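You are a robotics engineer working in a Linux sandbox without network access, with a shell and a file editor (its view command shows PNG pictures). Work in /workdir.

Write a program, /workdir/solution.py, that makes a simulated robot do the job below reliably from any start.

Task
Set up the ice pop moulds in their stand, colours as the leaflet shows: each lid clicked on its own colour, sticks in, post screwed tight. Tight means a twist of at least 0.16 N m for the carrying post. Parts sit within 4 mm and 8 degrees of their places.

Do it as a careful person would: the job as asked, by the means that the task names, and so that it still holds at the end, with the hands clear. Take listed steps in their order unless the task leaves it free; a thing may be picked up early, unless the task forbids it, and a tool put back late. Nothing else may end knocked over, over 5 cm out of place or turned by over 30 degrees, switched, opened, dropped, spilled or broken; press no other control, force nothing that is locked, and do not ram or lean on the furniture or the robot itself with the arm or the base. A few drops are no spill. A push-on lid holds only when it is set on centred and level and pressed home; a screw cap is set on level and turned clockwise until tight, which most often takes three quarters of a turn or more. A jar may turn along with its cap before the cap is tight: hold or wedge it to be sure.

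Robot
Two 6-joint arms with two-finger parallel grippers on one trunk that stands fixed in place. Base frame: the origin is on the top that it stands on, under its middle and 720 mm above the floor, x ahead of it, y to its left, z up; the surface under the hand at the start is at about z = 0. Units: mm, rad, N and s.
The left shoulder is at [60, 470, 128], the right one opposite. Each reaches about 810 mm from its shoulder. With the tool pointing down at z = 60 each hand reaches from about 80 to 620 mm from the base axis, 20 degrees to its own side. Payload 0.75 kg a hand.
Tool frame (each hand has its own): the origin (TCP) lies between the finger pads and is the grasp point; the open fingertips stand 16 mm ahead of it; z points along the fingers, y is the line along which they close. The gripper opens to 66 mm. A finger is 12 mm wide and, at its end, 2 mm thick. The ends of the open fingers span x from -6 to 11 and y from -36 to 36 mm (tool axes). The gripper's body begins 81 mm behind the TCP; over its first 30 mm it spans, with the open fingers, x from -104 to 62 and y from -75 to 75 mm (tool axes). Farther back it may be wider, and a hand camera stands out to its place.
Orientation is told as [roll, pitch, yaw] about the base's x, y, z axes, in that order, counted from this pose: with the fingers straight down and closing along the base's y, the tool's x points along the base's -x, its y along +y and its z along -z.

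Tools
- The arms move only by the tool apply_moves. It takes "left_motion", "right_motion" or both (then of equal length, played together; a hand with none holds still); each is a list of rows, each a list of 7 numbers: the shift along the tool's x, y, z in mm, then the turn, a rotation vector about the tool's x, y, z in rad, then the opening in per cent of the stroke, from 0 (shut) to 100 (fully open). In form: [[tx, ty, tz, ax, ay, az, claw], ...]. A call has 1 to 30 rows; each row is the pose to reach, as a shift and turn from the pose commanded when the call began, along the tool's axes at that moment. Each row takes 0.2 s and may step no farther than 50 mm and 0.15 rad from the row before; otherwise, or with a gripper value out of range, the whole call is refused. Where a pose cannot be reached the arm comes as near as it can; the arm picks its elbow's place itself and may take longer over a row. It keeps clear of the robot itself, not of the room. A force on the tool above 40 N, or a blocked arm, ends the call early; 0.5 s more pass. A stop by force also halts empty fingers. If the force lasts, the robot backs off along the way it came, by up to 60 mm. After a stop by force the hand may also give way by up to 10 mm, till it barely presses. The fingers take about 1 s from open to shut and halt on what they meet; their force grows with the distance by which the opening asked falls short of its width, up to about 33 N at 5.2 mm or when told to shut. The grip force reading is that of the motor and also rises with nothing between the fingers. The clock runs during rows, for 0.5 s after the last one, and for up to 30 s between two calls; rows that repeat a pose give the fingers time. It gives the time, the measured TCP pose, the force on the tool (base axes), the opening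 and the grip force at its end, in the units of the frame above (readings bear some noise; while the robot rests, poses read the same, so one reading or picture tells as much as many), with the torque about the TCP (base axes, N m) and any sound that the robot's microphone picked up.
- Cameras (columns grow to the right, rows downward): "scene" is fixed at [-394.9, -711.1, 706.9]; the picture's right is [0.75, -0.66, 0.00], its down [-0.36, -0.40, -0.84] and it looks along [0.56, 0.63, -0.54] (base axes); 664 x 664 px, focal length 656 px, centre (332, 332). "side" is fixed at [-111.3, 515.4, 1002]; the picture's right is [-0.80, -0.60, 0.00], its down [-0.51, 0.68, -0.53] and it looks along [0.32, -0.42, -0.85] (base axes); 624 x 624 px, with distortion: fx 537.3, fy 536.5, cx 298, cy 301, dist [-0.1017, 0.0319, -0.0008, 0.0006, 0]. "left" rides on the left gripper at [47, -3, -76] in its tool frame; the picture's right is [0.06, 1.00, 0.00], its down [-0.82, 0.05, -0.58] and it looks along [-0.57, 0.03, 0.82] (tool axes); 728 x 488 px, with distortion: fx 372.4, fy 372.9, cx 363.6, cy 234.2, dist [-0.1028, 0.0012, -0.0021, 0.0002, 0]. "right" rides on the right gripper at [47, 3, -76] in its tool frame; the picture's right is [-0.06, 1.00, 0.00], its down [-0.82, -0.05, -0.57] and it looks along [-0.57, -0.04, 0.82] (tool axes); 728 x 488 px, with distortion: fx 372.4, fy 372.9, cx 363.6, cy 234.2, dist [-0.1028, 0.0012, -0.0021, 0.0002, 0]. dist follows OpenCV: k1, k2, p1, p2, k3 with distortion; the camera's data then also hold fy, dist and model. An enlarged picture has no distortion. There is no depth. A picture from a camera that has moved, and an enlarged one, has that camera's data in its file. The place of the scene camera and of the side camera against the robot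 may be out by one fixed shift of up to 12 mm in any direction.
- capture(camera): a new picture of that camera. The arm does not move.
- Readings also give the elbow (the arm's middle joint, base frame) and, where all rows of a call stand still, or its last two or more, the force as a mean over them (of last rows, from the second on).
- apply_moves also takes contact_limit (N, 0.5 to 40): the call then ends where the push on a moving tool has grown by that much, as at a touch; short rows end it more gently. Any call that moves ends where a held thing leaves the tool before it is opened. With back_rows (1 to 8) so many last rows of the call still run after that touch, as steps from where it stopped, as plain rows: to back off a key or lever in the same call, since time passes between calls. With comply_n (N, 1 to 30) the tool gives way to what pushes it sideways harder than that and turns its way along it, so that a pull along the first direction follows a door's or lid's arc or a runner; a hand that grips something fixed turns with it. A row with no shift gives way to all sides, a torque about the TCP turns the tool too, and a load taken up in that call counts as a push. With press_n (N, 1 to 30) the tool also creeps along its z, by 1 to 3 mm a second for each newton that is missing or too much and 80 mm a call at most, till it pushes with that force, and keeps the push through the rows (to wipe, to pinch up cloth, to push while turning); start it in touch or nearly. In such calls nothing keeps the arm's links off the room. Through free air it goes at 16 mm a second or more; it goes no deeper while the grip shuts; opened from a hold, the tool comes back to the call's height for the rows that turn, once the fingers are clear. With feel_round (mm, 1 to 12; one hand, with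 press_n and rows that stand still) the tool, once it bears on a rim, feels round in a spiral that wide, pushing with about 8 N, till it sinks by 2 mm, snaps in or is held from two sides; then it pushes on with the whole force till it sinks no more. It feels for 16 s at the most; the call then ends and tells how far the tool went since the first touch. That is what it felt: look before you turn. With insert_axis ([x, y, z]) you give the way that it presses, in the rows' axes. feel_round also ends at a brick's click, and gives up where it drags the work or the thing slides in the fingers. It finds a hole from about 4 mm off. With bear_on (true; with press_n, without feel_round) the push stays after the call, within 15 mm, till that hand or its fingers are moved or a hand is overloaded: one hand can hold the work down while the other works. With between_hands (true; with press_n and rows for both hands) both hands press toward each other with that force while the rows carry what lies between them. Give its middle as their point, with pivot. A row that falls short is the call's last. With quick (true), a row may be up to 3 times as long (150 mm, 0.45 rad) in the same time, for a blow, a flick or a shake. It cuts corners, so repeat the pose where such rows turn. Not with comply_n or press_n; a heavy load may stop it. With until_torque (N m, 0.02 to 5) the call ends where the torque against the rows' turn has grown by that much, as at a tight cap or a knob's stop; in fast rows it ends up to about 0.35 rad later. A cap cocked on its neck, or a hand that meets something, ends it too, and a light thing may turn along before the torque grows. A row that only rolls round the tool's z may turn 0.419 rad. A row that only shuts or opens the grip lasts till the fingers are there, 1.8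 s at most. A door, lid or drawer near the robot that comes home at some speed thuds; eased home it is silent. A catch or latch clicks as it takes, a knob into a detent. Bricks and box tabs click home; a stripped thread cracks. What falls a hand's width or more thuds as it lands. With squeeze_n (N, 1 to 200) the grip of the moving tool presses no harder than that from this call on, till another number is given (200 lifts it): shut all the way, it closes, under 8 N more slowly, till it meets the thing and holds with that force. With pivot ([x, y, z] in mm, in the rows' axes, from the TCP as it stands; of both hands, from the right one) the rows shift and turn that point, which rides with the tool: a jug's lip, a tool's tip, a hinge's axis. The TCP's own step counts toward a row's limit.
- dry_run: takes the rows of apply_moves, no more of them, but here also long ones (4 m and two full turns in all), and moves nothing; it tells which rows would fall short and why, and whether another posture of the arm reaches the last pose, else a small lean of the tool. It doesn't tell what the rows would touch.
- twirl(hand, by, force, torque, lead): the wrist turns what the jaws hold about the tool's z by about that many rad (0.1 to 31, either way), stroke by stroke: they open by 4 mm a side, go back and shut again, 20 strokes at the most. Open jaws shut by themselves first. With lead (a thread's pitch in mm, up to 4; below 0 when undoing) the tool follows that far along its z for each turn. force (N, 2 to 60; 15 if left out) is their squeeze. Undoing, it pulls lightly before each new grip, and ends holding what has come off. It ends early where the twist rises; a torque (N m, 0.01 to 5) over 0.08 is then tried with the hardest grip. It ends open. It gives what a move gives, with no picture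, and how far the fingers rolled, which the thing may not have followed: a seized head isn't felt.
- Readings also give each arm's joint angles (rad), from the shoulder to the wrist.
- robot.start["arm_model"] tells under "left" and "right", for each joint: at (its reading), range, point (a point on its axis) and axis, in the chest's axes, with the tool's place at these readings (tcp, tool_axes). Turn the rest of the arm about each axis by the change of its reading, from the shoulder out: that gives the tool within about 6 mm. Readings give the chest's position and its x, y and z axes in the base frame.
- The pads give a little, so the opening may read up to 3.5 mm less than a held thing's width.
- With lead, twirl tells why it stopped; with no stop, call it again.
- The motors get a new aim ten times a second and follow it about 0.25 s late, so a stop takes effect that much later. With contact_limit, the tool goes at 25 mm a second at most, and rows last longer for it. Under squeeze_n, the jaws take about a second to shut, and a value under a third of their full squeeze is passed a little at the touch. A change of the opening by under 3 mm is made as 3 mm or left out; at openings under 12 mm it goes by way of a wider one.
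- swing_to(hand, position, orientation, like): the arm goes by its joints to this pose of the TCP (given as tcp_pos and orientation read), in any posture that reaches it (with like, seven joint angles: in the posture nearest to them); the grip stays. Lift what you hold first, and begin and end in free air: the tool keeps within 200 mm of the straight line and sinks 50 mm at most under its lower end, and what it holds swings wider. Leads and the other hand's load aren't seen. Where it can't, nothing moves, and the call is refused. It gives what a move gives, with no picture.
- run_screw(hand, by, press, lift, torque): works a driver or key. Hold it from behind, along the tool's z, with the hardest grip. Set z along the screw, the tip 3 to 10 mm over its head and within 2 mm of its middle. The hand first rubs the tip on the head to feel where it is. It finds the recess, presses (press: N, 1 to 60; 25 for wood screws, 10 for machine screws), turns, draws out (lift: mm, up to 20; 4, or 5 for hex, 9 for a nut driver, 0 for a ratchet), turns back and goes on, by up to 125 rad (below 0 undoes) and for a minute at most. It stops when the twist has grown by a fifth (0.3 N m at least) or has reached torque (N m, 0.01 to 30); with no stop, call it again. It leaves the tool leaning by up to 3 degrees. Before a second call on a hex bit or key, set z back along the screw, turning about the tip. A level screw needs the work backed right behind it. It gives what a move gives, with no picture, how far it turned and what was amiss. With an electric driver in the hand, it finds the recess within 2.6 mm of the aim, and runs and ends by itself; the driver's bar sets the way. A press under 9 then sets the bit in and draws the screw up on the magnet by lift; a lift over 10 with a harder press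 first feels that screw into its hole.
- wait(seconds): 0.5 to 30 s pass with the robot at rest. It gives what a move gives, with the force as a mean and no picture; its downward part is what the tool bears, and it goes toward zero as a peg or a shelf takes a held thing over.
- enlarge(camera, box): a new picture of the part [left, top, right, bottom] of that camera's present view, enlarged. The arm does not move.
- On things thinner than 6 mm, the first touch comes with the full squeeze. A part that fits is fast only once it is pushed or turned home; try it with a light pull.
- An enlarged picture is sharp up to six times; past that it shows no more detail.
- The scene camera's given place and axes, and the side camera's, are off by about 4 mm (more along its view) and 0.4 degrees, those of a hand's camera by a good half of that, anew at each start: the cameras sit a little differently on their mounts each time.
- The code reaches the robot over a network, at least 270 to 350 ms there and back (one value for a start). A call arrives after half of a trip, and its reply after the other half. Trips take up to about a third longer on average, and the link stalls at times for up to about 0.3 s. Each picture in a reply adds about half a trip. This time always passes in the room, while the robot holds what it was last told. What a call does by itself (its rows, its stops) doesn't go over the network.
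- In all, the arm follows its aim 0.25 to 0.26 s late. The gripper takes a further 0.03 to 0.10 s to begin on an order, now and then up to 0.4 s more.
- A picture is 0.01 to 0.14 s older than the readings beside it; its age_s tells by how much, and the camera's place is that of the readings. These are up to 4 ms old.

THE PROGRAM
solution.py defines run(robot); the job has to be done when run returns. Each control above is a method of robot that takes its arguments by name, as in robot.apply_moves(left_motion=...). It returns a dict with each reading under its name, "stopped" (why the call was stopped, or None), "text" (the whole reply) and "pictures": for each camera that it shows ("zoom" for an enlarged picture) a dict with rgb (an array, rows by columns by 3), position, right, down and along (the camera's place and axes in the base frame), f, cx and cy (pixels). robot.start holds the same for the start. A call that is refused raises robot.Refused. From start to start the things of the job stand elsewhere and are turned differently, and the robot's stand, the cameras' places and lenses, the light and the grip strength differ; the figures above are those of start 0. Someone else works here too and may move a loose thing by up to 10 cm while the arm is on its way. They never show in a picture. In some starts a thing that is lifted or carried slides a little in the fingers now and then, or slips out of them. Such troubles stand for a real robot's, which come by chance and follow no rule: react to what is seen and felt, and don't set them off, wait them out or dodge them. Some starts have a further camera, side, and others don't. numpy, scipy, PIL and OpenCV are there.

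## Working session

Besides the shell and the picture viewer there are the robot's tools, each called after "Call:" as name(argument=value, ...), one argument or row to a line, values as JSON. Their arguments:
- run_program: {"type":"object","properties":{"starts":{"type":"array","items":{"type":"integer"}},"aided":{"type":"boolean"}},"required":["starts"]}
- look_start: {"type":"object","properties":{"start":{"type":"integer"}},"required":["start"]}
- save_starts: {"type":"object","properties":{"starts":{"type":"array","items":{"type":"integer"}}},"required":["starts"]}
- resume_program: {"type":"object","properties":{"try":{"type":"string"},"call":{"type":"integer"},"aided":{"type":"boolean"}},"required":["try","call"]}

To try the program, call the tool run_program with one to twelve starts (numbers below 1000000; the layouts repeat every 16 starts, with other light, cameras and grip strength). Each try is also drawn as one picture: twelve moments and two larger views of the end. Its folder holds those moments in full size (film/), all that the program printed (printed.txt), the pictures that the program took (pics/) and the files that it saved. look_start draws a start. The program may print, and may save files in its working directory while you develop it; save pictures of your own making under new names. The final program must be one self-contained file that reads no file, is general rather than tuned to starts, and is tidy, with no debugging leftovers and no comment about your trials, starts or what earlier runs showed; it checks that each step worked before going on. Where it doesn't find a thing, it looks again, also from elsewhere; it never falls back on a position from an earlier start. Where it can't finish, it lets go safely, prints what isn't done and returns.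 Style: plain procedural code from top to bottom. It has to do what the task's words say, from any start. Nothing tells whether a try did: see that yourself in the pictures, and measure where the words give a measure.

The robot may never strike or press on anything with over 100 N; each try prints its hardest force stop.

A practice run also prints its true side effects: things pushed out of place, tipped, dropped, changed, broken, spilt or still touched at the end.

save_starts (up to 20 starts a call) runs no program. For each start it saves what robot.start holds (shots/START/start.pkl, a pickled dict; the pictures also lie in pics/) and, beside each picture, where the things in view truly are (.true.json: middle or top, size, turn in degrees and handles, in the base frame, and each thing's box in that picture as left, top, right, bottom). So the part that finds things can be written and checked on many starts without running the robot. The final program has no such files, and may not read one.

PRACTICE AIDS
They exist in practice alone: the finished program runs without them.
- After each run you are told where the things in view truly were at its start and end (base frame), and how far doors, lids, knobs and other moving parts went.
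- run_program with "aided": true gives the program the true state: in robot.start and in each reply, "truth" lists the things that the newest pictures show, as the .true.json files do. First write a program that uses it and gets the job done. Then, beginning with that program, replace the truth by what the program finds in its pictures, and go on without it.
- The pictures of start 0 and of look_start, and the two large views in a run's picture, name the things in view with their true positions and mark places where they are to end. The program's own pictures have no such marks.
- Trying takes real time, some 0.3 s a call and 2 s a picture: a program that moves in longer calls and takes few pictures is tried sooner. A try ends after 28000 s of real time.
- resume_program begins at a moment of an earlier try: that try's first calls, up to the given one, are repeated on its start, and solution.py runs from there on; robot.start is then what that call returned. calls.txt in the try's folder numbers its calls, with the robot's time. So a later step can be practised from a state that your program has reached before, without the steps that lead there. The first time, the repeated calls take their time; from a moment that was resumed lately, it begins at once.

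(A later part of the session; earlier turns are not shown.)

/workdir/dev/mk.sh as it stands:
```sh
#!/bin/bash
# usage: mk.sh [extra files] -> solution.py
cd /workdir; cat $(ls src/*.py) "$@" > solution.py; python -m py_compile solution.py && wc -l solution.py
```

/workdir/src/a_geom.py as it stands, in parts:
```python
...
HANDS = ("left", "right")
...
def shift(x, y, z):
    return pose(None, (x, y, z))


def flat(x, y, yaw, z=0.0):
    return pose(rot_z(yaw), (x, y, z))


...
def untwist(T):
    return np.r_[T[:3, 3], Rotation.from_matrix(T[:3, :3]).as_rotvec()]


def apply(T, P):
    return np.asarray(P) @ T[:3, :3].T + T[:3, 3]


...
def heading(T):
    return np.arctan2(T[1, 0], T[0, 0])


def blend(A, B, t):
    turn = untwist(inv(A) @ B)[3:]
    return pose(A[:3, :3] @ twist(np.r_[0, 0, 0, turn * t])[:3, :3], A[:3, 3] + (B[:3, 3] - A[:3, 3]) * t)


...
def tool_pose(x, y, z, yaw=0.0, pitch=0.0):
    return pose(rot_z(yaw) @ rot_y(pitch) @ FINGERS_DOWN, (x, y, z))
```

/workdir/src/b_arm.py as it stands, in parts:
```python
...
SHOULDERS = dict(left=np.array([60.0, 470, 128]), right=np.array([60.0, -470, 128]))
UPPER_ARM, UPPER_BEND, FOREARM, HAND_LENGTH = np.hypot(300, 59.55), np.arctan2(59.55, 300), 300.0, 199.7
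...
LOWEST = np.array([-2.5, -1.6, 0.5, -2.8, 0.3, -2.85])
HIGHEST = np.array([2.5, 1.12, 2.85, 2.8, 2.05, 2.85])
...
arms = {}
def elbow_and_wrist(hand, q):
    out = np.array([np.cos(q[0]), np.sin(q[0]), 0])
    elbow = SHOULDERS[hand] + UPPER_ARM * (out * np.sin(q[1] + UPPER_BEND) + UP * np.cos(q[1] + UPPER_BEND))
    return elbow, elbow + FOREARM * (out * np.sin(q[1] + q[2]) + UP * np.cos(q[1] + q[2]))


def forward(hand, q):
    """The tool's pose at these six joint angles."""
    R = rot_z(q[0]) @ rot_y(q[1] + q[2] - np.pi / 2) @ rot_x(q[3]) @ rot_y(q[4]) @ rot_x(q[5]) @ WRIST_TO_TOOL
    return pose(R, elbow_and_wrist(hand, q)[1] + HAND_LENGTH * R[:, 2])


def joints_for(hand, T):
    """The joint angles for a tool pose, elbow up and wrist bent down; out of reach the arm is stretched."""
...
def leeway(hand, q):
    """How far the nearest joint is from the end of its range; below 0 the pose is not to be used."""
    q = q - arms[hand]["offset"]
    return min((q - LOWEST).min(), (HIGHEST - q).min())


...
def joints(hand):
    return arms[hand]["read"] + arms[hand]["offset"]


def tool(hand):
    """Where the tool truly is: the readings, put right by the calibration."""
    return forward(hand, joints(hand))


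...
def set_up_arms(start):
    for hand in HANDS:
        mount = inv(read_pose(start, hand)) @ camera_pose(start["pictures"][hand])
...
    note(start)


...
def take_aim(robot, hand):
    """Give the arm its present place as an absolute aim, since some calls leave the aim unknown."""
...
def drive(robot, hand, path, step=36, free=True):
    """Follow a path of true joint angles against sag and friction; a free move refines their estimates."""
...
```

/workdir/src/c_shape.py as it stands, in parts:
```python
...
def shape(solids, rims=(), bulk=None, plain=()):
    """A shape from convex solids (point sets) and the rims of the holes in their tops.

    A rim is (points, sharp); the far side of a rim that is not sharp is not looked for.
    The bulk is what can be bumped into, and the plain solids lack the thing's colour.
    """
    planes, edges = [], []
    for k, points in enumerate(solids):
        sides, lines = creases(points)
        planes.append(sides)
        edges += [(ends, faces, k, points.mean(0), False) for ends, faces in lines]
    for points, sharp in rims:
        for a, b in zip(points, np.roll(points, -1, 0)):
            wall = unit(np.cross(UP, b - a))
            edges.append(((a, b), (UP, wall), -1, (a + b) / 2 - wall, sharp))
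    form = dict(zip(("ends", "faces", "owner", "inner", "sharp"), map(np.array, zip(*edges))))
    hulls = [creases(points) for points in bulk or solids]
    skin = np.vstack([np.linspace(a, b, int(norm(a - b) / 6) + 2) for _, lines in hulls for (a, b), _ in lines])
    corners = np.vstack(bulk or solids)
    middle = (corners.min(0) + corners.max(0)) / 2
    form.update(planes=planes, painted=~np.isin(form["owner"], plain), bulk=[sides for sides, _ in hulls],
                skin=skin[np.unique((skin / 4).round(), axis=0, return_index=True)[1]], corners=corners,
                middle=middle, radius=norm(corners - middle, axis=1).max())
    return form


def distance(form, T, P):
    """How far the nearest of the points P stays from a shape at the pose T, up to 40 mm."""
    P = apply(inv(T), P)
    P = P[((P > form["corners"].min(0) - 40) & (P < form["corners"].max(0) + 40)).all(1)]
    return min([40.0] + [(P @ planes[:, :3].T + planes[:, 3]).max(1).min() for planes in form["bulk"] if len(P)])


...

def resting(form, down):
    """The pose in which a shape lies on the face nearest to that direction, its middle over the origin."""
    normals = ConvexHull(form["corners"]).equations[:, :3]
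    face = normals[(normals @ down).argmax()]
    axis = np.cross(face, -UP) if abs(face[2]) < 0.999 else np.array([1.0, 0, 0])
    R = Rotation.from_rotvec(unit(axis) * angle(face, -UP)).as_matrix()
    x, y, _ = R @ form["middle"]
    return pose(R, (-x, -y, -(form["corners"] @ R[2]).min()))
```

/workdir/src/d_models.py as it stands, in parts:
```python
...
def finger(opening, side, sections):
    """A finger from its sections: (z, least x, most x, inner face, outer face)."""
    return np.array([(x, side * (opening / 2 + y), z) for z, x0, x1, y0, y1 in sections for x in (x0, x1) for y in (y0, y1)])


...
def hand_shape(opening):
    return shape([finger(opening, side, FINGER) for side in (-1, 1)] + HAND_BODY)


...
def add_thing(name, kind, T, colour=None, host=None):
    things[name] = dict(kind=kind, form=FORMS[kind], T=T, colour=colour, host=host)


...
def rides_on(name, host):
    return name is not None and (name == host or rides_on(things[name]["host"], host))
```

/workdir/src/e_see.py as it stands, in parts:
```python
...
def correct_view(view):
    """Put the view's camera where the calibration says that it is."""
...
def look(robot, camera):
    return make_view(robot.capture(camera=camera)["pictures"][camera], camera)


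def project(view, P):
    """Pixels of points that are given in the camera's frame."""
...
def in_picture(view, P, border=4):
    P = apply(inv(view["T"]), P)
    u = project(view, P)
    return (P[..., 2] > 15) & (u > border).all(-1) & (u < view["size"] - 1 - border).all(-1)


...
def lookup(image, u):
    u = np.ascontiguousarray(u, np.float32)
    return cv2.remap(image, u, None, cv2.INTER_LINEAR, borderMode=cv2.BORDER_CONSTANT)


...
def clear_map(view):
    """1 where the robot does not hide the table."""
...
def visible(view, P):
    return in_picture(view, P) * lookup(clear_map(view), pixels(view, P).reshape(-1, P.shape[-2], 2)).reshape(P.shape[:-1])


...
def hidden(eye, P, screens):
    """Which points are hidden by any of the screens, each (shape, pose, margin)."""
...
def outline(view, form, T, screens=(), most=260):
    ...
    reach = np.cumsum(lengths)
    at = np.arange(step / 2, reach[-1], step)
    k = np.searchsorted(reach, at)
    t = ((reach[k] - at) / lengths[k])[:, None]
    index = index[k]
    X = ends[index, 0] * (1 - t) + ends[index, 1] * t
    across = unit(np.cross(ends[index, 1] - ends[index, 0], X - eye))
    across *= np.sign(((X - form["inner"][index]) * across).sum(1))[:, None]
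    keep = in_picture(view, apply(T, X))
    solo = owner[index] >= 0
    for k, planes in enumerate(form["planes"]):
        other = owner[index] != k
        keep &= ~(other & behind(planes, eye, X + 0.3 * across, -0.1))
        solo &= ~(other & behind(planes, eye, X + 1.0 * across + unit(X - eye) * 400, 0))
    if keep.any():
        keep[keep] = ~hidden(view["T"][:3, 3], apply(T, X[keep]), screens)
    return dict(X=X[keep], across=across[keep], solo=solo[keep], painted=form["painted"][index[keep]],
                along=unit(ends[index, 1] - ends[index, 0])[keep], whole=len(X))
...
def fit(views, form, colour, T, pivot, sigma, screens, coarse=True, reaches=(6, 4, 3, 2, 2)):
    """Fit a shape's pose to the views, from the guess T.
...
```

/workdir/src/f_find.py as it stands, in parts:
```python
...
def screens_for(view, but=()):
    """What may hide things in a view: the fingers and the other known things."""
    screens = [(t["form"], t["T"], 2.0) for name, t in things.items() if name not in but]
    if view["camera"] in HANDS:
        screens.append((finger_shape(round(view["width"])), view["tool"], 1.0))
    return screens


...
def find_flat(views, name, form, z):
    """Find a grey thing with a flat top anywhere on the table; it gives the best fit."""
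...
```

```bash
cd /workdir; python - <<'E'
s=open('/workdir/src/c_shape.py').read()
a=s.index('def distance(');b=s.index('def resting')
s=s[:a]+'''def distance(form, T, P, most=30.0):
    """How far the nearest of the points P stays from a shape at the pose T, up to a limit."""
    P = apply(inverse(T), P)
    P = P[((P > form["box"][0] - most) & (P < form["box"][1] + most)).all(1)]
    return min([most] + [(P @ planes[:, :3].T + planes[:, 3]).max(1).min() for planes in form["bulk"] if len(P)])


def gap(form, T, other, U):
    A, B = apply(T, form["corners"]), apply(U, other["corners"])
    if (A.min(0) > B.max(0) + 30).any() or (B.min(0) > A.max(0) + 30).any():
        return 30.0
    return min(distance(form, T, apply(U, other["skin"])), distance(other, U, apply(T, form["skin"])))


'''.replace('inverse','inv')+s[b:]
s=s.replace('middle=middle, radius','box=(corners.min(0), corners.max(0)), middle=middle, radius')
open('/workdir/src/c_shape.py','w').write(s)
s=open('/workdir/src/e_see.py').read()
s=s.replace('''    keep = in_picture(view, apply(T, X))
''','''    keep = (in_picture if view["camera"] in HANDS else visible)(view, apply(T, X)) > 0.5
''')
open('/workdir/src/e_see.py','w').write(s)
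E
cat > src/g_travel.py <<'E'
# ---------------------------------------------------------------- getting about

WALL = 690.0


class Failed(Exception):
    """A step did not work; the message says why."""


def clearance(hand, T, opening, load=None, but=(), load_but=()):
    """The least gap between the things and a hand at the pose T, with its forearm and its load (form, grip)."""
    form = hand_shape(round(opening))
    corners = apply(T, form["corners"])
    forearm = np.linspace(*elbow_and_wrist(hand, joints_for(hand, T)), 12)
    least = min(30.0, 3 * corners[:, 2].min(), WALL - corners[:, 0].max())
    for name, thing in things.items():
        if name in but:
            continue
        least = min(least, gap(form, T, thing["form"], thing["T"]))
        if forearm[:, 2].min() < 330:
            least = min(least, distance(thing["form"], thing["T"], forearm, 65.0) - 35)
        if load and name not in load_but:
            least = min(least, gap(load[0], T @ load[1], thing["form"], thing["T"]))
    return least


def load_of(hand):
    name = arms[hand]["holds"]
    return (things[name]["form"], arms[hand]["grip"]) if name else None


def clearance_now(hand, T):
    arm = arms[hand]
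    return clearance(hand, T, arm["width"], load_of(hand), [n for n in things if rides_on(n, arm["holds"])])


def raised(hand, T, height):
    """The pose above T at which the hand and its load pass over that height, drawn in until it can be reached."""
    load = load_of(hand)
    low = apply(T, hand_shape(66)["corners"])[:, 2].min()
    if load:
        low = min(low, apply(T @ load[1], load[0]["corners"])[:, 2].min())
    T = shift(0, 0, max(height - low, 0)) @ T
    for _ in range(30):
        q = joints_for(hand, T)
        if leeway(hand, q) > 0:
            break
        out = np.array([np.cos(q[0]), np.sin(q[0]), 0])
        T = shift(*out * (-8 if q[2] < 1.5 else 8)) @ T
    return np.clip(q, LOWEST + arms[hand]["offset"], HIGHEST + arms[hand]["offset"])


def path_margin(hand, path, enough):
    """By how much a joint path keeps clear beyond what is asked: 15 mm, or near its ends what they have."""
    ends = [forward(hand, q) for q in (path[0], path[-1])]
    at_ends = [clearance_now(hand, T) for T in ends]
    worst = np.inf
    for a, b in zip(path, path[1:]):
        count = int(abs(b - a) @ (500, 500, 400, 200, 200, 120) / 25) + 1
        for q in np.linspace(a, b, count + 1)[1:]:
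            T = forward(hand, q)
            asked = min([15] + [c - 2 + 0.1 * norm(T[:3, 3] - E[:3, 3]) for c, E in zip(at_ends, ends)])
            worst = min(worst, clearance_now(hand, T) - asked)
            if worst < enough:
                return worst
    return worst


def travel(robot, hand, T):
    """Go to a pose by a way that keeps clear of all known things and passes over loose ones."""
    here, start, goal = tool(hand), joints(hand), joints_for(hand, T)
    ways = [[raised(hand, here, h), raised(hand, T, h)] for h in (125, 165, 210, 270)]
    if norm(here[:2, 3] - T[:2, 3]) < 45 and abs(goal - start).max() < 0.5:
        ways.insert(0, [])
    rng = np.random.default_rng(0)
    for _ in range(30):
        via = [shift(*rng.normal(size=2) * 35, 0) @ U for U in (here, blend(here, T, 0.5), T)]
        ways.append([raised(hand, U, rng.uniform(110, 260)) for U in via])
    best, margin = None, -6.0
    for way in ways:
        found = path_margin(hand, [start] + way + [goal], margin)
        if found > margin:
            best, margin = way, found
        if margin >= 0:
            break
    if best is None:
        raise Failed("no clear way for the %s hand" % hand)
    reply = drive(robot, hand, [q for q in best if min(abs(q - start).max(), abs(q - goal).max()) > 0.01] + [goal])
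    check_move(hand, reply, T, 25)


def check_move(hand, reply, T, within):
    if reply["stopped"] or norm(tool(hand)[:3, 3] - T[:3, 3]) > within:
        raise Failed("the %s hand did not get there (%s)" % (hand, reply["stopped"]))


def park(robot, hand):
    T = tool_pose(270, 1.15 * SHOULDERS[hand][1], 270)
    if norm(tool(hand)[:3, 3] - T[:3, 3]) > 40:
        travel(robot, hand, T)


def other_hand(hand):
    return HANDS[1 - HANDS.index(hand)]


@functools.lru_cache(None)
def lookouts(hand):
    """Tool poses, high over the table, from which a hand's camera can look."""
    inward = -np.sign(SHOULDERS[hand][1])
    poses = []
    for r, turn, z, yaw, pitch in itertools.product((220, 310, 400, 480), range(-30, 101, 18), (190, 300),
                                                    range(-135, 136, 45), (-0.4, 0.0, 0.35)):
        a = inward * np.radians(turn)
        x, y = SHOULDERS[hand][:2] + r * np.array([np.cos(a), np.sin(a)])
        T = tool_pose(x, y, z, a + np.radians(yaw), pitch)
        if leeway(hand, joints_for(hand, T)) > 0.05 and apply(T, hand_shape(66)["corners"])[:, 0].max() < 370 + 0.55 * z:
            poses.append(T)
    return np.array(poses)


def sight(view, P):
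    """How well a hand's camera, like that of the view, would see the points P from each lookout."""
    hand = view["camera"]
    cameras = lookouts(hand) @ arms[hand]["mount"]
    way = P[None] - cameras[:, None, :3, 3]
    length = norm(way, axis=2)
    Q = way @ cameras[:, :3, :3]
    seen = lookup(clear_map(view), project(view, Q)) * (Q[..., 2] > 0.6 * length)
    return seen * np.clip((640 - length) / 320, 0, 1) * np.clip(-way[..., 2] / length / 0.35 - 1.2, 0, 1)


def look_out(robot, hand, value):
    """Take a picture from the best-valued lookout that is clear and can be reached."""
    park(robot, other_hand(hand))
    for k in np.argsort(-value)[:60]:
        if clearance_now(hand, lookouts(hand)[k]) > 29:
            travel(robot, hand, lookouts(hand)[k])
            return k, look(robot, hand)
    raise Failed("no place to look from")


E
cat > src/h_survey.py <<'E'
# ---------------------------------------------------------------- calibration and survey

open_views = {}


def calibrate_mount(view):
    """Find where a hand's camera sits, from the edges of the fingers in its picture."""
    hand = view["camera"]
    tips = shape([finger(view["width"], side, FINGER_TIP) for side in (-1, 1)])
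    knuckles = shape([finger(view["width"], side, ((-14, -5, 40, 8, 60), (-70, -15, 40, 0, 60))) for side in (-1, 1)])
    found = fit([view], tips, "dark", view["tool"], view["T"], (1.6, 1.6, 3.5, 0.003, 0.003, 0.003),
                [[(knuckles, view["tool"], 0)]])
    if found["quality"] > 0.7:
        arms[hand]["mount"] = inv(found["T"]) @ view["T"]
        open_views[hand] = correct_view(view)
    return found["quality"] > 0.7


def sight_stand(view):
    """Fit the stand in a view whose camera may be some degrees off."""
    form, T = FORMS["stand"], things["stand"]["T"]
    fingers = screens_for(view, things)
    pivot = view["tool"] @ shift(0, 0, -HAND_LENGTH)
    fits = []
    for spread in (0.012, 0.03, 0.06):
        rough = fit([view], form, None, T, pivot, (8, 8, 8, spread, spread, spread), [fingers])
        fits.append(fit([view], form, None, rough["T"], rough["T"] @ shift(0, 0, PLATE), (4, 4, 4, 0.04, 0.04, 0.04),
                        [fingers], False))
        if fits[-1]["quality"] > 0.8:
            break
    return max(fits, key=lambda f: f["count"] * f["quality"])


def solve_offsets(sightings):
    """The joints' offsets and the stand's place that explain the sightings (view, pose in the camera, weights)."""
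    T = things["stand"]["T"]
    begin = np.r_[T[:2, 3], heading(T), np.zeros(12)]
    spread = np.r_[12, 12, 0.03, np.full(12, 0.05)]
    top = shift(0, 0, PLATE)

    def residuals(x):
        out = [(x - begin) / spread]
        for view, C, W in sightings:
            hand = view["camera"]
            seen = forward(hand, view["read"] + x[3:].reshape(2, 6)[HANDS.index(hand)]) @ arms[hand]["mount"] @ C
            out.append(W @ untwist(inv(flat(*x[:3]) @ top) @ seen @ top))
        return np.concatenate(out)

    x = least_squares(residuals, np.r_[begin[:3], arms["left"]["offset"], arms["right"]["offset"]],
                      x_scale=spread, loss="soft_l1", f_scale=2).x
    things["stand"]["T"] = flat(*x[:3])
    for hand, offset in zip(HANDS, x[3:].reshape(2, 6)):
        arms[hand]["offset"] = offset


def calibrate_arms(robot):
    """Look at the stand from unlike postures and work out how far each joint's reading is off."""
    sightings, views = [], []
    for hand in HANDS:
        postures = np.array([joints_for(hand, T) for T in lookouts(hand)])
        novelty, good = np.ones(len(postures)), 0
        for _ in range(9):
            marks = apply(things["stand"]["T"], [(x, y, PLATE) for x in (-130, -60, 0, 60, 130) for y in (-65, 0, 65)])
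            k, view = look_out(robot, hand, sight(open_views[hand], marks).mean(1) * novelty)
            novelty *= 1 - 0.9 * np.exp(-norm((postures - postures[k]) * (2, 1.5, 1.5, 1, 1, 0.8), axis=1) ** 2 / 1.5)
            found = sight_stand(view)
            views.append(view)
            if found["quality"] > 0.6 and found["count"] > 50:
                spread = inv(found["info"] + np.diag([0.01] * 3 + [100] * 3)) + np.diag([0.6 ** 2] * 3 + [0.003 ** 2] * 3)
                sightings.append((view, inv(view["T"]) @ found["T"], np.linalg.cholesky(inv(spread)).T))
                solve_offsets(sightings)
                good += 1
            if good == 5:
                break
        if good < 3:
            raise Failed("the %s hand's camera cannot make out the stand" % hand)
    return [correct_view(view) for view in views]


def sweep(robot, views, hand, count):
    """Take more pictures with one hand, of the parts of the table that the views show least."""
    P = TABLE[::13, ::13].reshape(-1, 3) + (0, 0, 15)
    P = P[(P[:, 0] < 620) & (abs(P[:, 1]) < 600)]
    P = P[[min(distance(t["form"], t["T"], p[None]) for t in things.values() if t["colour"] is None) > 5 for p in P]]
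    table = sight(open_views[hand], P)
    seen = sum(visible(v, P) * ~hidden(v["T"][:3, 3], P, screens_for(v)) * (norm(P - v["T"][:3, 3], axis=1) < 520)
               for v in views if v["camera"] in HANDS) + np.zeros(len(P))
    for _ in range(count):
        k, view = look_out(robot, hand, table @ 0.3 ** seen)
        views.append(view)
        seen += table[k]


E
cat > dev/exp7.py <<'E'

import pickle
def run(robot):
    np.set_printoptions(precision=2,suppress=True,linewidth=160)
    LOG=[]
    global make_view
    mv=make_view
    def make_view(p,c):
        LOG.append((c,p,arms[c]['read'].copy() if c in HANDS else None,arms[c]['width'] if c in HANDS else None));return mv(p,c)
    try:
        set_up_arms(robot.start);add_thing('robot','robot',np.eye(4))
        for h in HANDS:
            take_aim(robot,h);calibrate_mount(make_view(robot.start['pictures'][h],h))
        for h in HANDS: park(robot,h)
        views=[look(robot,c) for c in robot.start['pictures'] if c not in HANDS]
        f=max((find_flat([v],'stand',FORMS['stand'],PLATE) for v in views),key=lambda f:f['quality']*f['seen']**.5)
        add_thing('stand','stand',flat(*f['T'][:2,3],heading(f['T'])))
        views+=calibrate_arms(robot)
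        for h in HANDS[::-1]: sweep(robot,views,h,5)
    finally:
        pickle.dump((LOG,{h:arms[h] for h in HANDS},{k:v for k,v in robot.start.items()}),open('log.pkl','wb'))
E
dev/mk.sh dev/exp7.py
```

```text
1058 solution.py
```

Call:
run_program(
  starts=[0,3],
)

```text
start 0: the program ran to its end; ended at 214 s after 74 calls; force stops 0; side effects: none; picture: runs/011_start0/film.png
truly, at the start (base frame, mm): red mould middle [398.0, 266.0, 44.0], turned -159.0 degrees; pop stick middle [248.0, -193.0, 61.0], turned -90.0 degrees; orange mould middle [404.0, 80.0, 44.0], turned 138.0 degrees; pop stick middle [247.0, -238.0, 61.0], turned -90.0 degrees; yellow mould middle [124.0, 104.0, 44.0], turned 21.0 degrees; pop stick middle [247.0, -283.0, 61.0], turned -90.0 degrees; green mould middle [42.0, 201.0, 44.0], turned -144.0 degrees; pop stick middle [204.0, -192.0, 61.0], turned -90.0 degrees; blue mould middle [167.0, 277.0, 44.0], turned -99.0 degrees; pop stick middle [203.0, -237.0, 61.0], turned -90.0 degrees; purple mould middle [478.0, 407.0, 44.0], turned -164.0 degrees; pop stick middle [203.0, -282.0, 61.0], turned -90.0 degrees; red lid middle [87.0, -20.0, 9.0], turned -76.0 degrees; orange lid middle [459.0, -351.0, 9.0], turned -86.0 degrees; yellow lid middle [407.0, -13.0, 9.0], turned 176.0 degrees; green lid middle [476.0, -250.0, 9.0], turned -59.0 degrees
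truly, at the end (base frame, mm): red mould middle [398.0, 266.0, 44.0], turned -159.0 degrees; pop stick middle [248.0, -193.0, 61.0], turned -90.0 degrees; orange mould middle [404.0, 80.0, 44.0], turned 138.0 degrees; pop stick middle [247.0, -238.0, 61.0], turned -90.0 degrees; yellow mould middle [124.0, 104.0, 44.0], turned 21.0 degrees; pop stick middle [247.0, -283.0, 61.0], turned -90.0 degrees; green mould middle [42.0, 201.0, 44.0], turned -144.0 degrees; pop stick middle [204.0, -192.0, 61.0], turned -90.0 degrees; blue mould middle [167.0, 277.0, 44.0], turned -99.0 degrees; pop stick middle [203.0, -237.0, 61.0], turned -90.0 degrees; purple mould middle [478.0, 407.0, 44.0], turned -164.0 degrees; pop stick middle [203.0, -282.0, 61.0], turned -90.0 degrees; red lid middle [87.0, -20.0, 9.0], turned -76.0 degrees; orange lid middle [459.0, -351.0, 9.0], turned -86.0 degrees; yellow lid middle [407.0, -13.0, 9.0], turned 176.0 degrees; green lid middle [476.0, -250.0, 9.0], turned -59.0 degrees

start 3: the program ran to its end; ended at 219 s after 78 calls; force stops 0; side effects: none; picture: runs/011_start3/film.png
truly, at the start (base frame, mm): red mould middle [314.0, 422.0, 13.0], turned -12.0 degrees; pop stick middle [263.0, -291.0, 61.0], turned -94.0 degrees; orange mould middle [394.0, 71.0, 44.0], turned -42.0 degrees; pop stick middle [260.0, -336.0, 61.0], turned -94.0 degrees; yellow mould middle [473.0, 320.0, 44.0], turned -11.0 degrees; pop stick middle [257.0, -381.0, 61.0], turned -94.0 degrees; green mould middle [402.0, 169.0, 44.0], turned 114.0 degrees; pop stick middle [220.0, -288.0, 61.0], turned -94.0 degrees; blue mould middle [171.0, 382.0, 44.0], turned 68.0 degrees; pop stick middle [216.0, -333.0, 61.0],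 turned -94.0 degrees; purple mould middle [98.0, 199.0, 44.0], turned -12.0 degrees; pop stick middle [213.0, -378.0, 61.0], turned -94.0 degrees; red lid middle [365.0, -289.0, 9.0], turned 65.0 degrees; orange lid middle [199.0, -470.0, 9.0], turned 63.0 degrees; yellow lid middle [29.0, -134.0, 9.0], turned -62.0 degrees; green lid middle [422.0, -491.0, 9.0], turned 180.0 degrees
truly, at the end (base frame, mm): red mould middle [314.0, 422.0, 13.0], turned -12.0 degrees; pop stick middle [263.0, -291.0, 61.0], turned -94.0 degrees; orange mould middle [394.0, 71.0, 44.0], turned -42.0 degrees; pop stick middle [260.0, -336.0, 61.0], turned -94.0 degrees; yellow mould middle [473.0, 320.0, 44.0], turned -11.0 degrees; pop stick middle [257.0, -381.0, 61.0], turned -94.0 degrees; green mould middle [402.0, 169.0, 44.0], turned 114.0 degrees; pop stick middle [220.0, -288.0, 61.0], turned -94.0 degrees; blue mould middle [171.0, 382.0, 44.0], turned 68.0 degrees; pop stick middle [216.0, -333.0, 61.0], turned -94.0 degrees; purple mould middle [98.0, 199.0, 44.0], turned -12.0 degrees; pop stick middle [213.0, -378.0, 61.0], turned -94.0 degrees; red lid middle [365.0, -289.0, 9.0], turned 65.0 degrees; orange lid middle [199.0, -470.0, 9.0], turned 63.0 degrees; yellow lid middle [29.0, -134.0, 9.0], turned -62.0 degrees; green lid middle [422.0, -491.0, 9.0], turned 180.0 degrees
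```

```bash
cd /workdir; wc -l src/*.py dev/*; cat src/a_geom.py src/b_arm.py
```

```text
    95 src/a_geom.py
   163 src/b_arm.py
    85 src/c_shape.py
    81 src/d_models.py
   306 src/e_see.py
    72 src/f_find.py
   142 src/g_travel.py
    93 src/h_survey.py
    22 dev/d1.py
    17 dev/d2.py
    22 dev/d3.py
    18 dev/d4.py
    19 dev/d5.py
    28 dev/d6.py
    46 dev/d7.py
    44 dev/dims.py
    41 dev/exp1.py
    35 dev/exp2.py
    21 dev/exp3.py
    41 dev/exp4.py
    28 dev/exp5.py
    22 dev/exp6.py
    21 dev/exp7.py
    33 dev/exphead.py
    78 dev/fit0.py
    41 dev/kin0.py
    25 dev/lib.py
     3 dev/mk.sh
    64 dev/res1.pkl
     6 dev/s1.py
     0 dev/stand.pkl
    16 dev/t1.py
    27 dev/t2.py
     7 dev/t3.py
    23 dev/t4.py
     6 dev/t5.py
    12 dev/t6.py
    11 dev/t7.py
    27 dev/u.py
  1841 total
"""Ice pop set: screw the post on, then put in the moulds, the lids and the sticks.

Lengths are in mm, angles in rad, poses are 4 x 4 matrices in the base frame.
Each part is found by fitting its outline to the pictures. A grip is chosen that is
free of collisions at both ends; the hand's camera then guides the pick and the placing.
"""
import functools
import itertools

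import cv2
import numpy as np
from numpy.linalg import inv, norm
from scipy.optimize import least_squares
from scipy.spatial import ConvexHull
from scipy.spatial.transform import Rotation

HANDS = ("left", "right")
COLOURS = ("red", "orange", "yellow", "green", "blue", "purple")
UP = np.array([0.0, 0.0, 1.0])


# ---------------------------------------------------------------- poses

def rot_x(a):
    c, s = np.cos(a), np.sin(a)
    return np.array([[1, 0, 0], [0, c, -s], [0, s, c]])


def rot_y(a):
    c, s = np.cos(a), np.sin(a)
    return np.array([[c, 0, s], [0, 1, 0], [-s, 0, c]])


def rot_z(a):
    c, s = np.cos(a), np.sin(a)
    return np.array([[c, -s, 0], [s, c, 0], [0, 0, 1]])


def pose(R=None, p=(0, 0, 0)):
    T = np.eye(4)
    if R is not None:
        T[:3, :3] = R
    T[:3, 3] = p
    return T


def shift(x, y, z):
    return pose(None, (x, y, z))


def flat(x, y, yaw, z=0.0):
    return pose(rot_z(yaw), (x, y, z))


def twist(x):
    """The pose for a shift and a rotation vector."""
    return pose(cv2.Rodrigues(np.array(x[3:6], float))[0], x[:3])


def untwist(T):
    return np.r_[T[:3, 3], Rotation.from_matrix(T[:3, :3]).as_rotvec()]


def apply(T, P):
    return np.asarray(P) @ T[:3, :3].T + T[:3, 3]


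def unit(v):
    return v / (norm(v, axis=-1, keepdims=True) + 1e-12)


def angle(a, b):
    return float(np.arccos(np.clip(unit(a) @ unit(b), -1, 1)))


def wrap(a):
    return (a + np.pi) % (2 * np.pi) - np.pi


def heading(T):
    return np.arctan2(T[1, 0], T[0, 0])


def blend(A, B, t):
    turn = untwist(inv(A) @ B)[3:]
    return pose(A[:3, :3] @ twist(np.r_[0, 0, 0, turn * t])[:3, :3], A[:3, 3] + (B[:3, 3] - A[:3, 3]) * t)


FINGERS_DOWN = np.diag([-1.0, 1.0, -1.0])


def tool_pose(x, y, z, yaw=0.0, pitch=0.0):
    return pose(rot_z(yaw) @ rot_y(pitch) @ FINGERS_DOWN, (x, y, z))


# ---------------------------------------------------------------- the arms

SHOULDERS = dict(left=np.array([60.0, 470, 128]), right=np.array([60.0, -470, 128]))
UPPER_ARM, UPPER_BEND, FOREARM, HAND_LENGTH = np.hypot(300, 59.55), np.arctan2(59.55, 300), 300.0, 199.7
WRIST_TO_TOOL = np.array([[0.0, 0, 1], [0, 1, 0], [-1, 0, 0]])
LOWEST = np.array([-2.5, -1.6, 0.5, -2.8, 0.3, -2.85])
HIGHEST = np.array([2.5, 1.12, 2.85, 2.8, 2.05, 2.85])
STROKE = 66.0

arms = {}


def elbow_and_wrist(hand, q):
    out = np.array([np.cos(q[0]), np.sin(q[0]), 0])
    elbow = SHOULDERS[hand] + UPPER_ARM * (out * np.sin(q[1] + UPPER_BEND) + UP * np.cos(q[1] + UPPER_BEND))
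    return elbow, elbow + FOREARM * (out * np.sin(q[1] + q[2]) + UP * np.cos(q[1] + q[2]))


def forward(hand, q):
    """The tool's pose at these six joint angles."""
    R = rot_z(q[0]) @ rot_y(q[1] + q[2] - np.pi / 2) @ rot_x(q[3]) @ rot_y(q[4]) @ rot_x(q[5]) @ WRIST_TO_TOOL
    return pose(R, elbow_and_wrist(hand, q)[1] + HAND_LENGTH * R[:, 2])


def joints_for(hand, T):
    """The joint angles for a tool pose, elbow up and wrist bent down; out of reach the arm is stretched."""
    w = T[:3, 3] - HAND_LENGTH * T[:3, 2] - SHOULDERS[hand]
    turn, rise = np.arctan2(w[1], w[0]), np.arctan2(w[2], np.hypot(w[0], w[1]))
    d = np.clip(norm(w), 20, UPPER_ARM + FOREARM - 0.01)
    upper = np.pi / 2 - rise - np.arccos((UPPER_ARM ** 2 + d * d - FOREARM ** 2) / (2 * UPPER_ARM * d)) - UPPER_BEND
    fore = np.arccos((FOREARM ** 2 + d * d - UPPER_ARM ** 2) / (2 * FOREARM * d)) - rise
    M = (rot_z(turn) @ rot_y(fore)).T @ T[:3, :3] @ WRIST_TO_TOOL.T
    return np.array([turn, upper, fore + np.pi / 2 - upper, np.arctan2(M[1, 0], -M[2, 0]),
                     np.arccos(np.clip(M[0, 0], -1, 1)), np.arctan2(M[0, 1], M[0, 2])])


def leeway(hand, q):
    """How far the nearest joint is from the end of its range; below 0 the pose is not to be used."""
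    q = q - arms[hand]["offset"]
    return min((q - LOWEST).min(), (HIGHEST - q).min())


def read_pose(reply, hand):
    return pose(Rotation.from_euler("xyz", reply[hand + "_orientation"]).as_matrix() @ FINGERS_DOWN,
                reply[hand + "_tcp_pos"])


def joints(hand):
    return arms[hand]["read"] + arms[hand]["offset"]


def tool(hand):
    """Where the tool truly is: the readings, put right by the calibration."""
    return forward(hand, joints(hand))


def note(reply):
    for hand in HANDS:
        arm = arms[hand]
        arm.update(read=joints_for(hand, read_pose(reply, hand)), width=reply[hand + "_width"],
                   force=np.array(reply[hand + "_ft_force"]))
        if arm["holds"]:
            move_thing(arm["holds"], tool(hand) @ arm["grip"])
    return reply


def set_up_arms(start):
    for hand in HANDS:
        mount = inv(read_pose(start, hand)) @ camera_pose(start["pictures"][hand])
        arms[hand] = dict(offset=np.zeros(6), mount=mount, aim=None, claw=STROKE,
                          trim=np.zeros((2, 6)), holds=None, grip=None)
    note(start)


def command(hand, read, way):
    """The pose to command so that the joints, which sag and rub, come to these readings going that way."""
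    r = norm((elbow_and_wrist(hand, read)[1] - SHOULDERS[hand])[:2])
    sag = np.array([0, 0.07 * r - 7.5, 5.5, 0, 0, 0]) / 1000
    friction = np.array([2.2, 0.026 * r + 7.0, 7.2, 3.0, 3.4, 2.8]) / 1000
    back, forth = arms[hand]["trim"]
    return forward(hand, read - sag + (forth + back) / 2 + way * (friction + (forth - back) / 2))


def take_aim(robot, hand):
    """Give the arm its present place as an absolute aim, since some calls leave the aim unknown."""
    arm = arms[hand]
    arm["aim"] = command(hand, arm["read"], 0)
    orientation = Rotation.from_matrix(arm["aim"][:3, :3] @ FINGERS_DOWN).as_euler("xyz")
    try:
        note(robot.swing_to(hand=hand, position=arm["aim"][:3, 3].tolist(), orientation=orientation.tolist()))
    except robot.Refused:
        arm["aim"] = forward(hand, arm["read"])


def send(robot, hand, aims, **options):
    """Play a list of commanded poses."""
    arm = arms[hand]
    claw = float(np.clip(100 * arm["claw"] / STROKE, 0, 100))
    for k in range(0, len(aims), 18):
        part = aims[k:k + 18]
        rows = [untwist(inv(arm["aim"]) @ T).tolist() + [claw] for T in part]
        reply = note(robot.apply_moves(**{hand + "_motion": rows}, **options))
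        arm["aim"] = part[-1]
        if reply["stopped"] or "press_n" in options:
            take_aim(robot, hand)
            break
    return reply


def drive(robot, hand, path, step=36, free=True):
    """Follow a path of true joint angles against sag and friction; a free move refines their estimates."""
    arm = arms[hand]
    q, way, aims = arm["read"], np.zeros(6), []
    for goal in path:
        goal = goal - arm["offset"]
        length = norm(forward(hand, q)[:3, 3] - forward(hand, goal)[:3, 3])
        count = int(max(length / step, abs(goal - q)[:3].max() * 450 / step, abs(goal - q).sum() / 0.15)) + 1
        way = np.where(abs(goal - q) > 0.0008, np.sign(goal - q), way)
        aims += [command(hand, at, way) for at in np.linspace(q, goal, count + 1)[1:]]
        q = goal
    reply = send(robot, hand, spaced(arm["aim"], aims + aims[-1:] * 2 + [command(hand, q, 0)]))
    if free and not reply["stopped"]:
        error = np.clip(q - arm["read"], -0.012, 0.012)
        arm["trim"] = np.clip(arm["trim"] + 0.35 * error * [way < 0, way > 0], -0.015, 0.015)
    return reply


def spaced(last, aims):
    """The same commanded poses, with more between them where a row would be too long."""
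    out = []
    for T in aims:
        D = untwist(inv(last) @ T)
        count = int(max(norm(D[:3]) / 48, norm(D[3:]) / 0.14)) + 1
        out += [blend(last, T, (k + 1) / count) for k in range(count)]
        last = T
    return out


def line(hand, A, B):
    count = int(max(norm(A[:3, 3] - B[:3, 3]) / 15, norm(untwist(inv(A) @ B)[3:]) / 0.1)) + 1
    return [joints_for(hand, blend(A, B, (k + 1) / count)) for k in range(count)]


def glide(robot, hand, T, step=20, free=True):
    """Move the tool in a straight line."""
    return drive(robot, hand, line(hand, tool(hand), T), step, free)


def settle(robot, hand, T, point=(0, 0, 0), within=0.7, tries=4):
    """Creep up on a pose until that point of the tool lies right; it gives the error that is left."""
    for _ in range(tries):
        if norm((apply(tool(hand), point) - apply(T, point)) * [1, 1, 0.6]) < within:
            break
        if glide(robot, hand, T)["stopped"]:
            break
    return apply(tool(hand), point) - apply(T, point)


def set_jaws(robot, hand, opening, squeeze=200):
    arms[hand]["claw"] = opening
    return send(robot, hand, [arms[hand]["aim"]] * (2 if opening == 0 else 1), squeeze_n=squeeze)
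```

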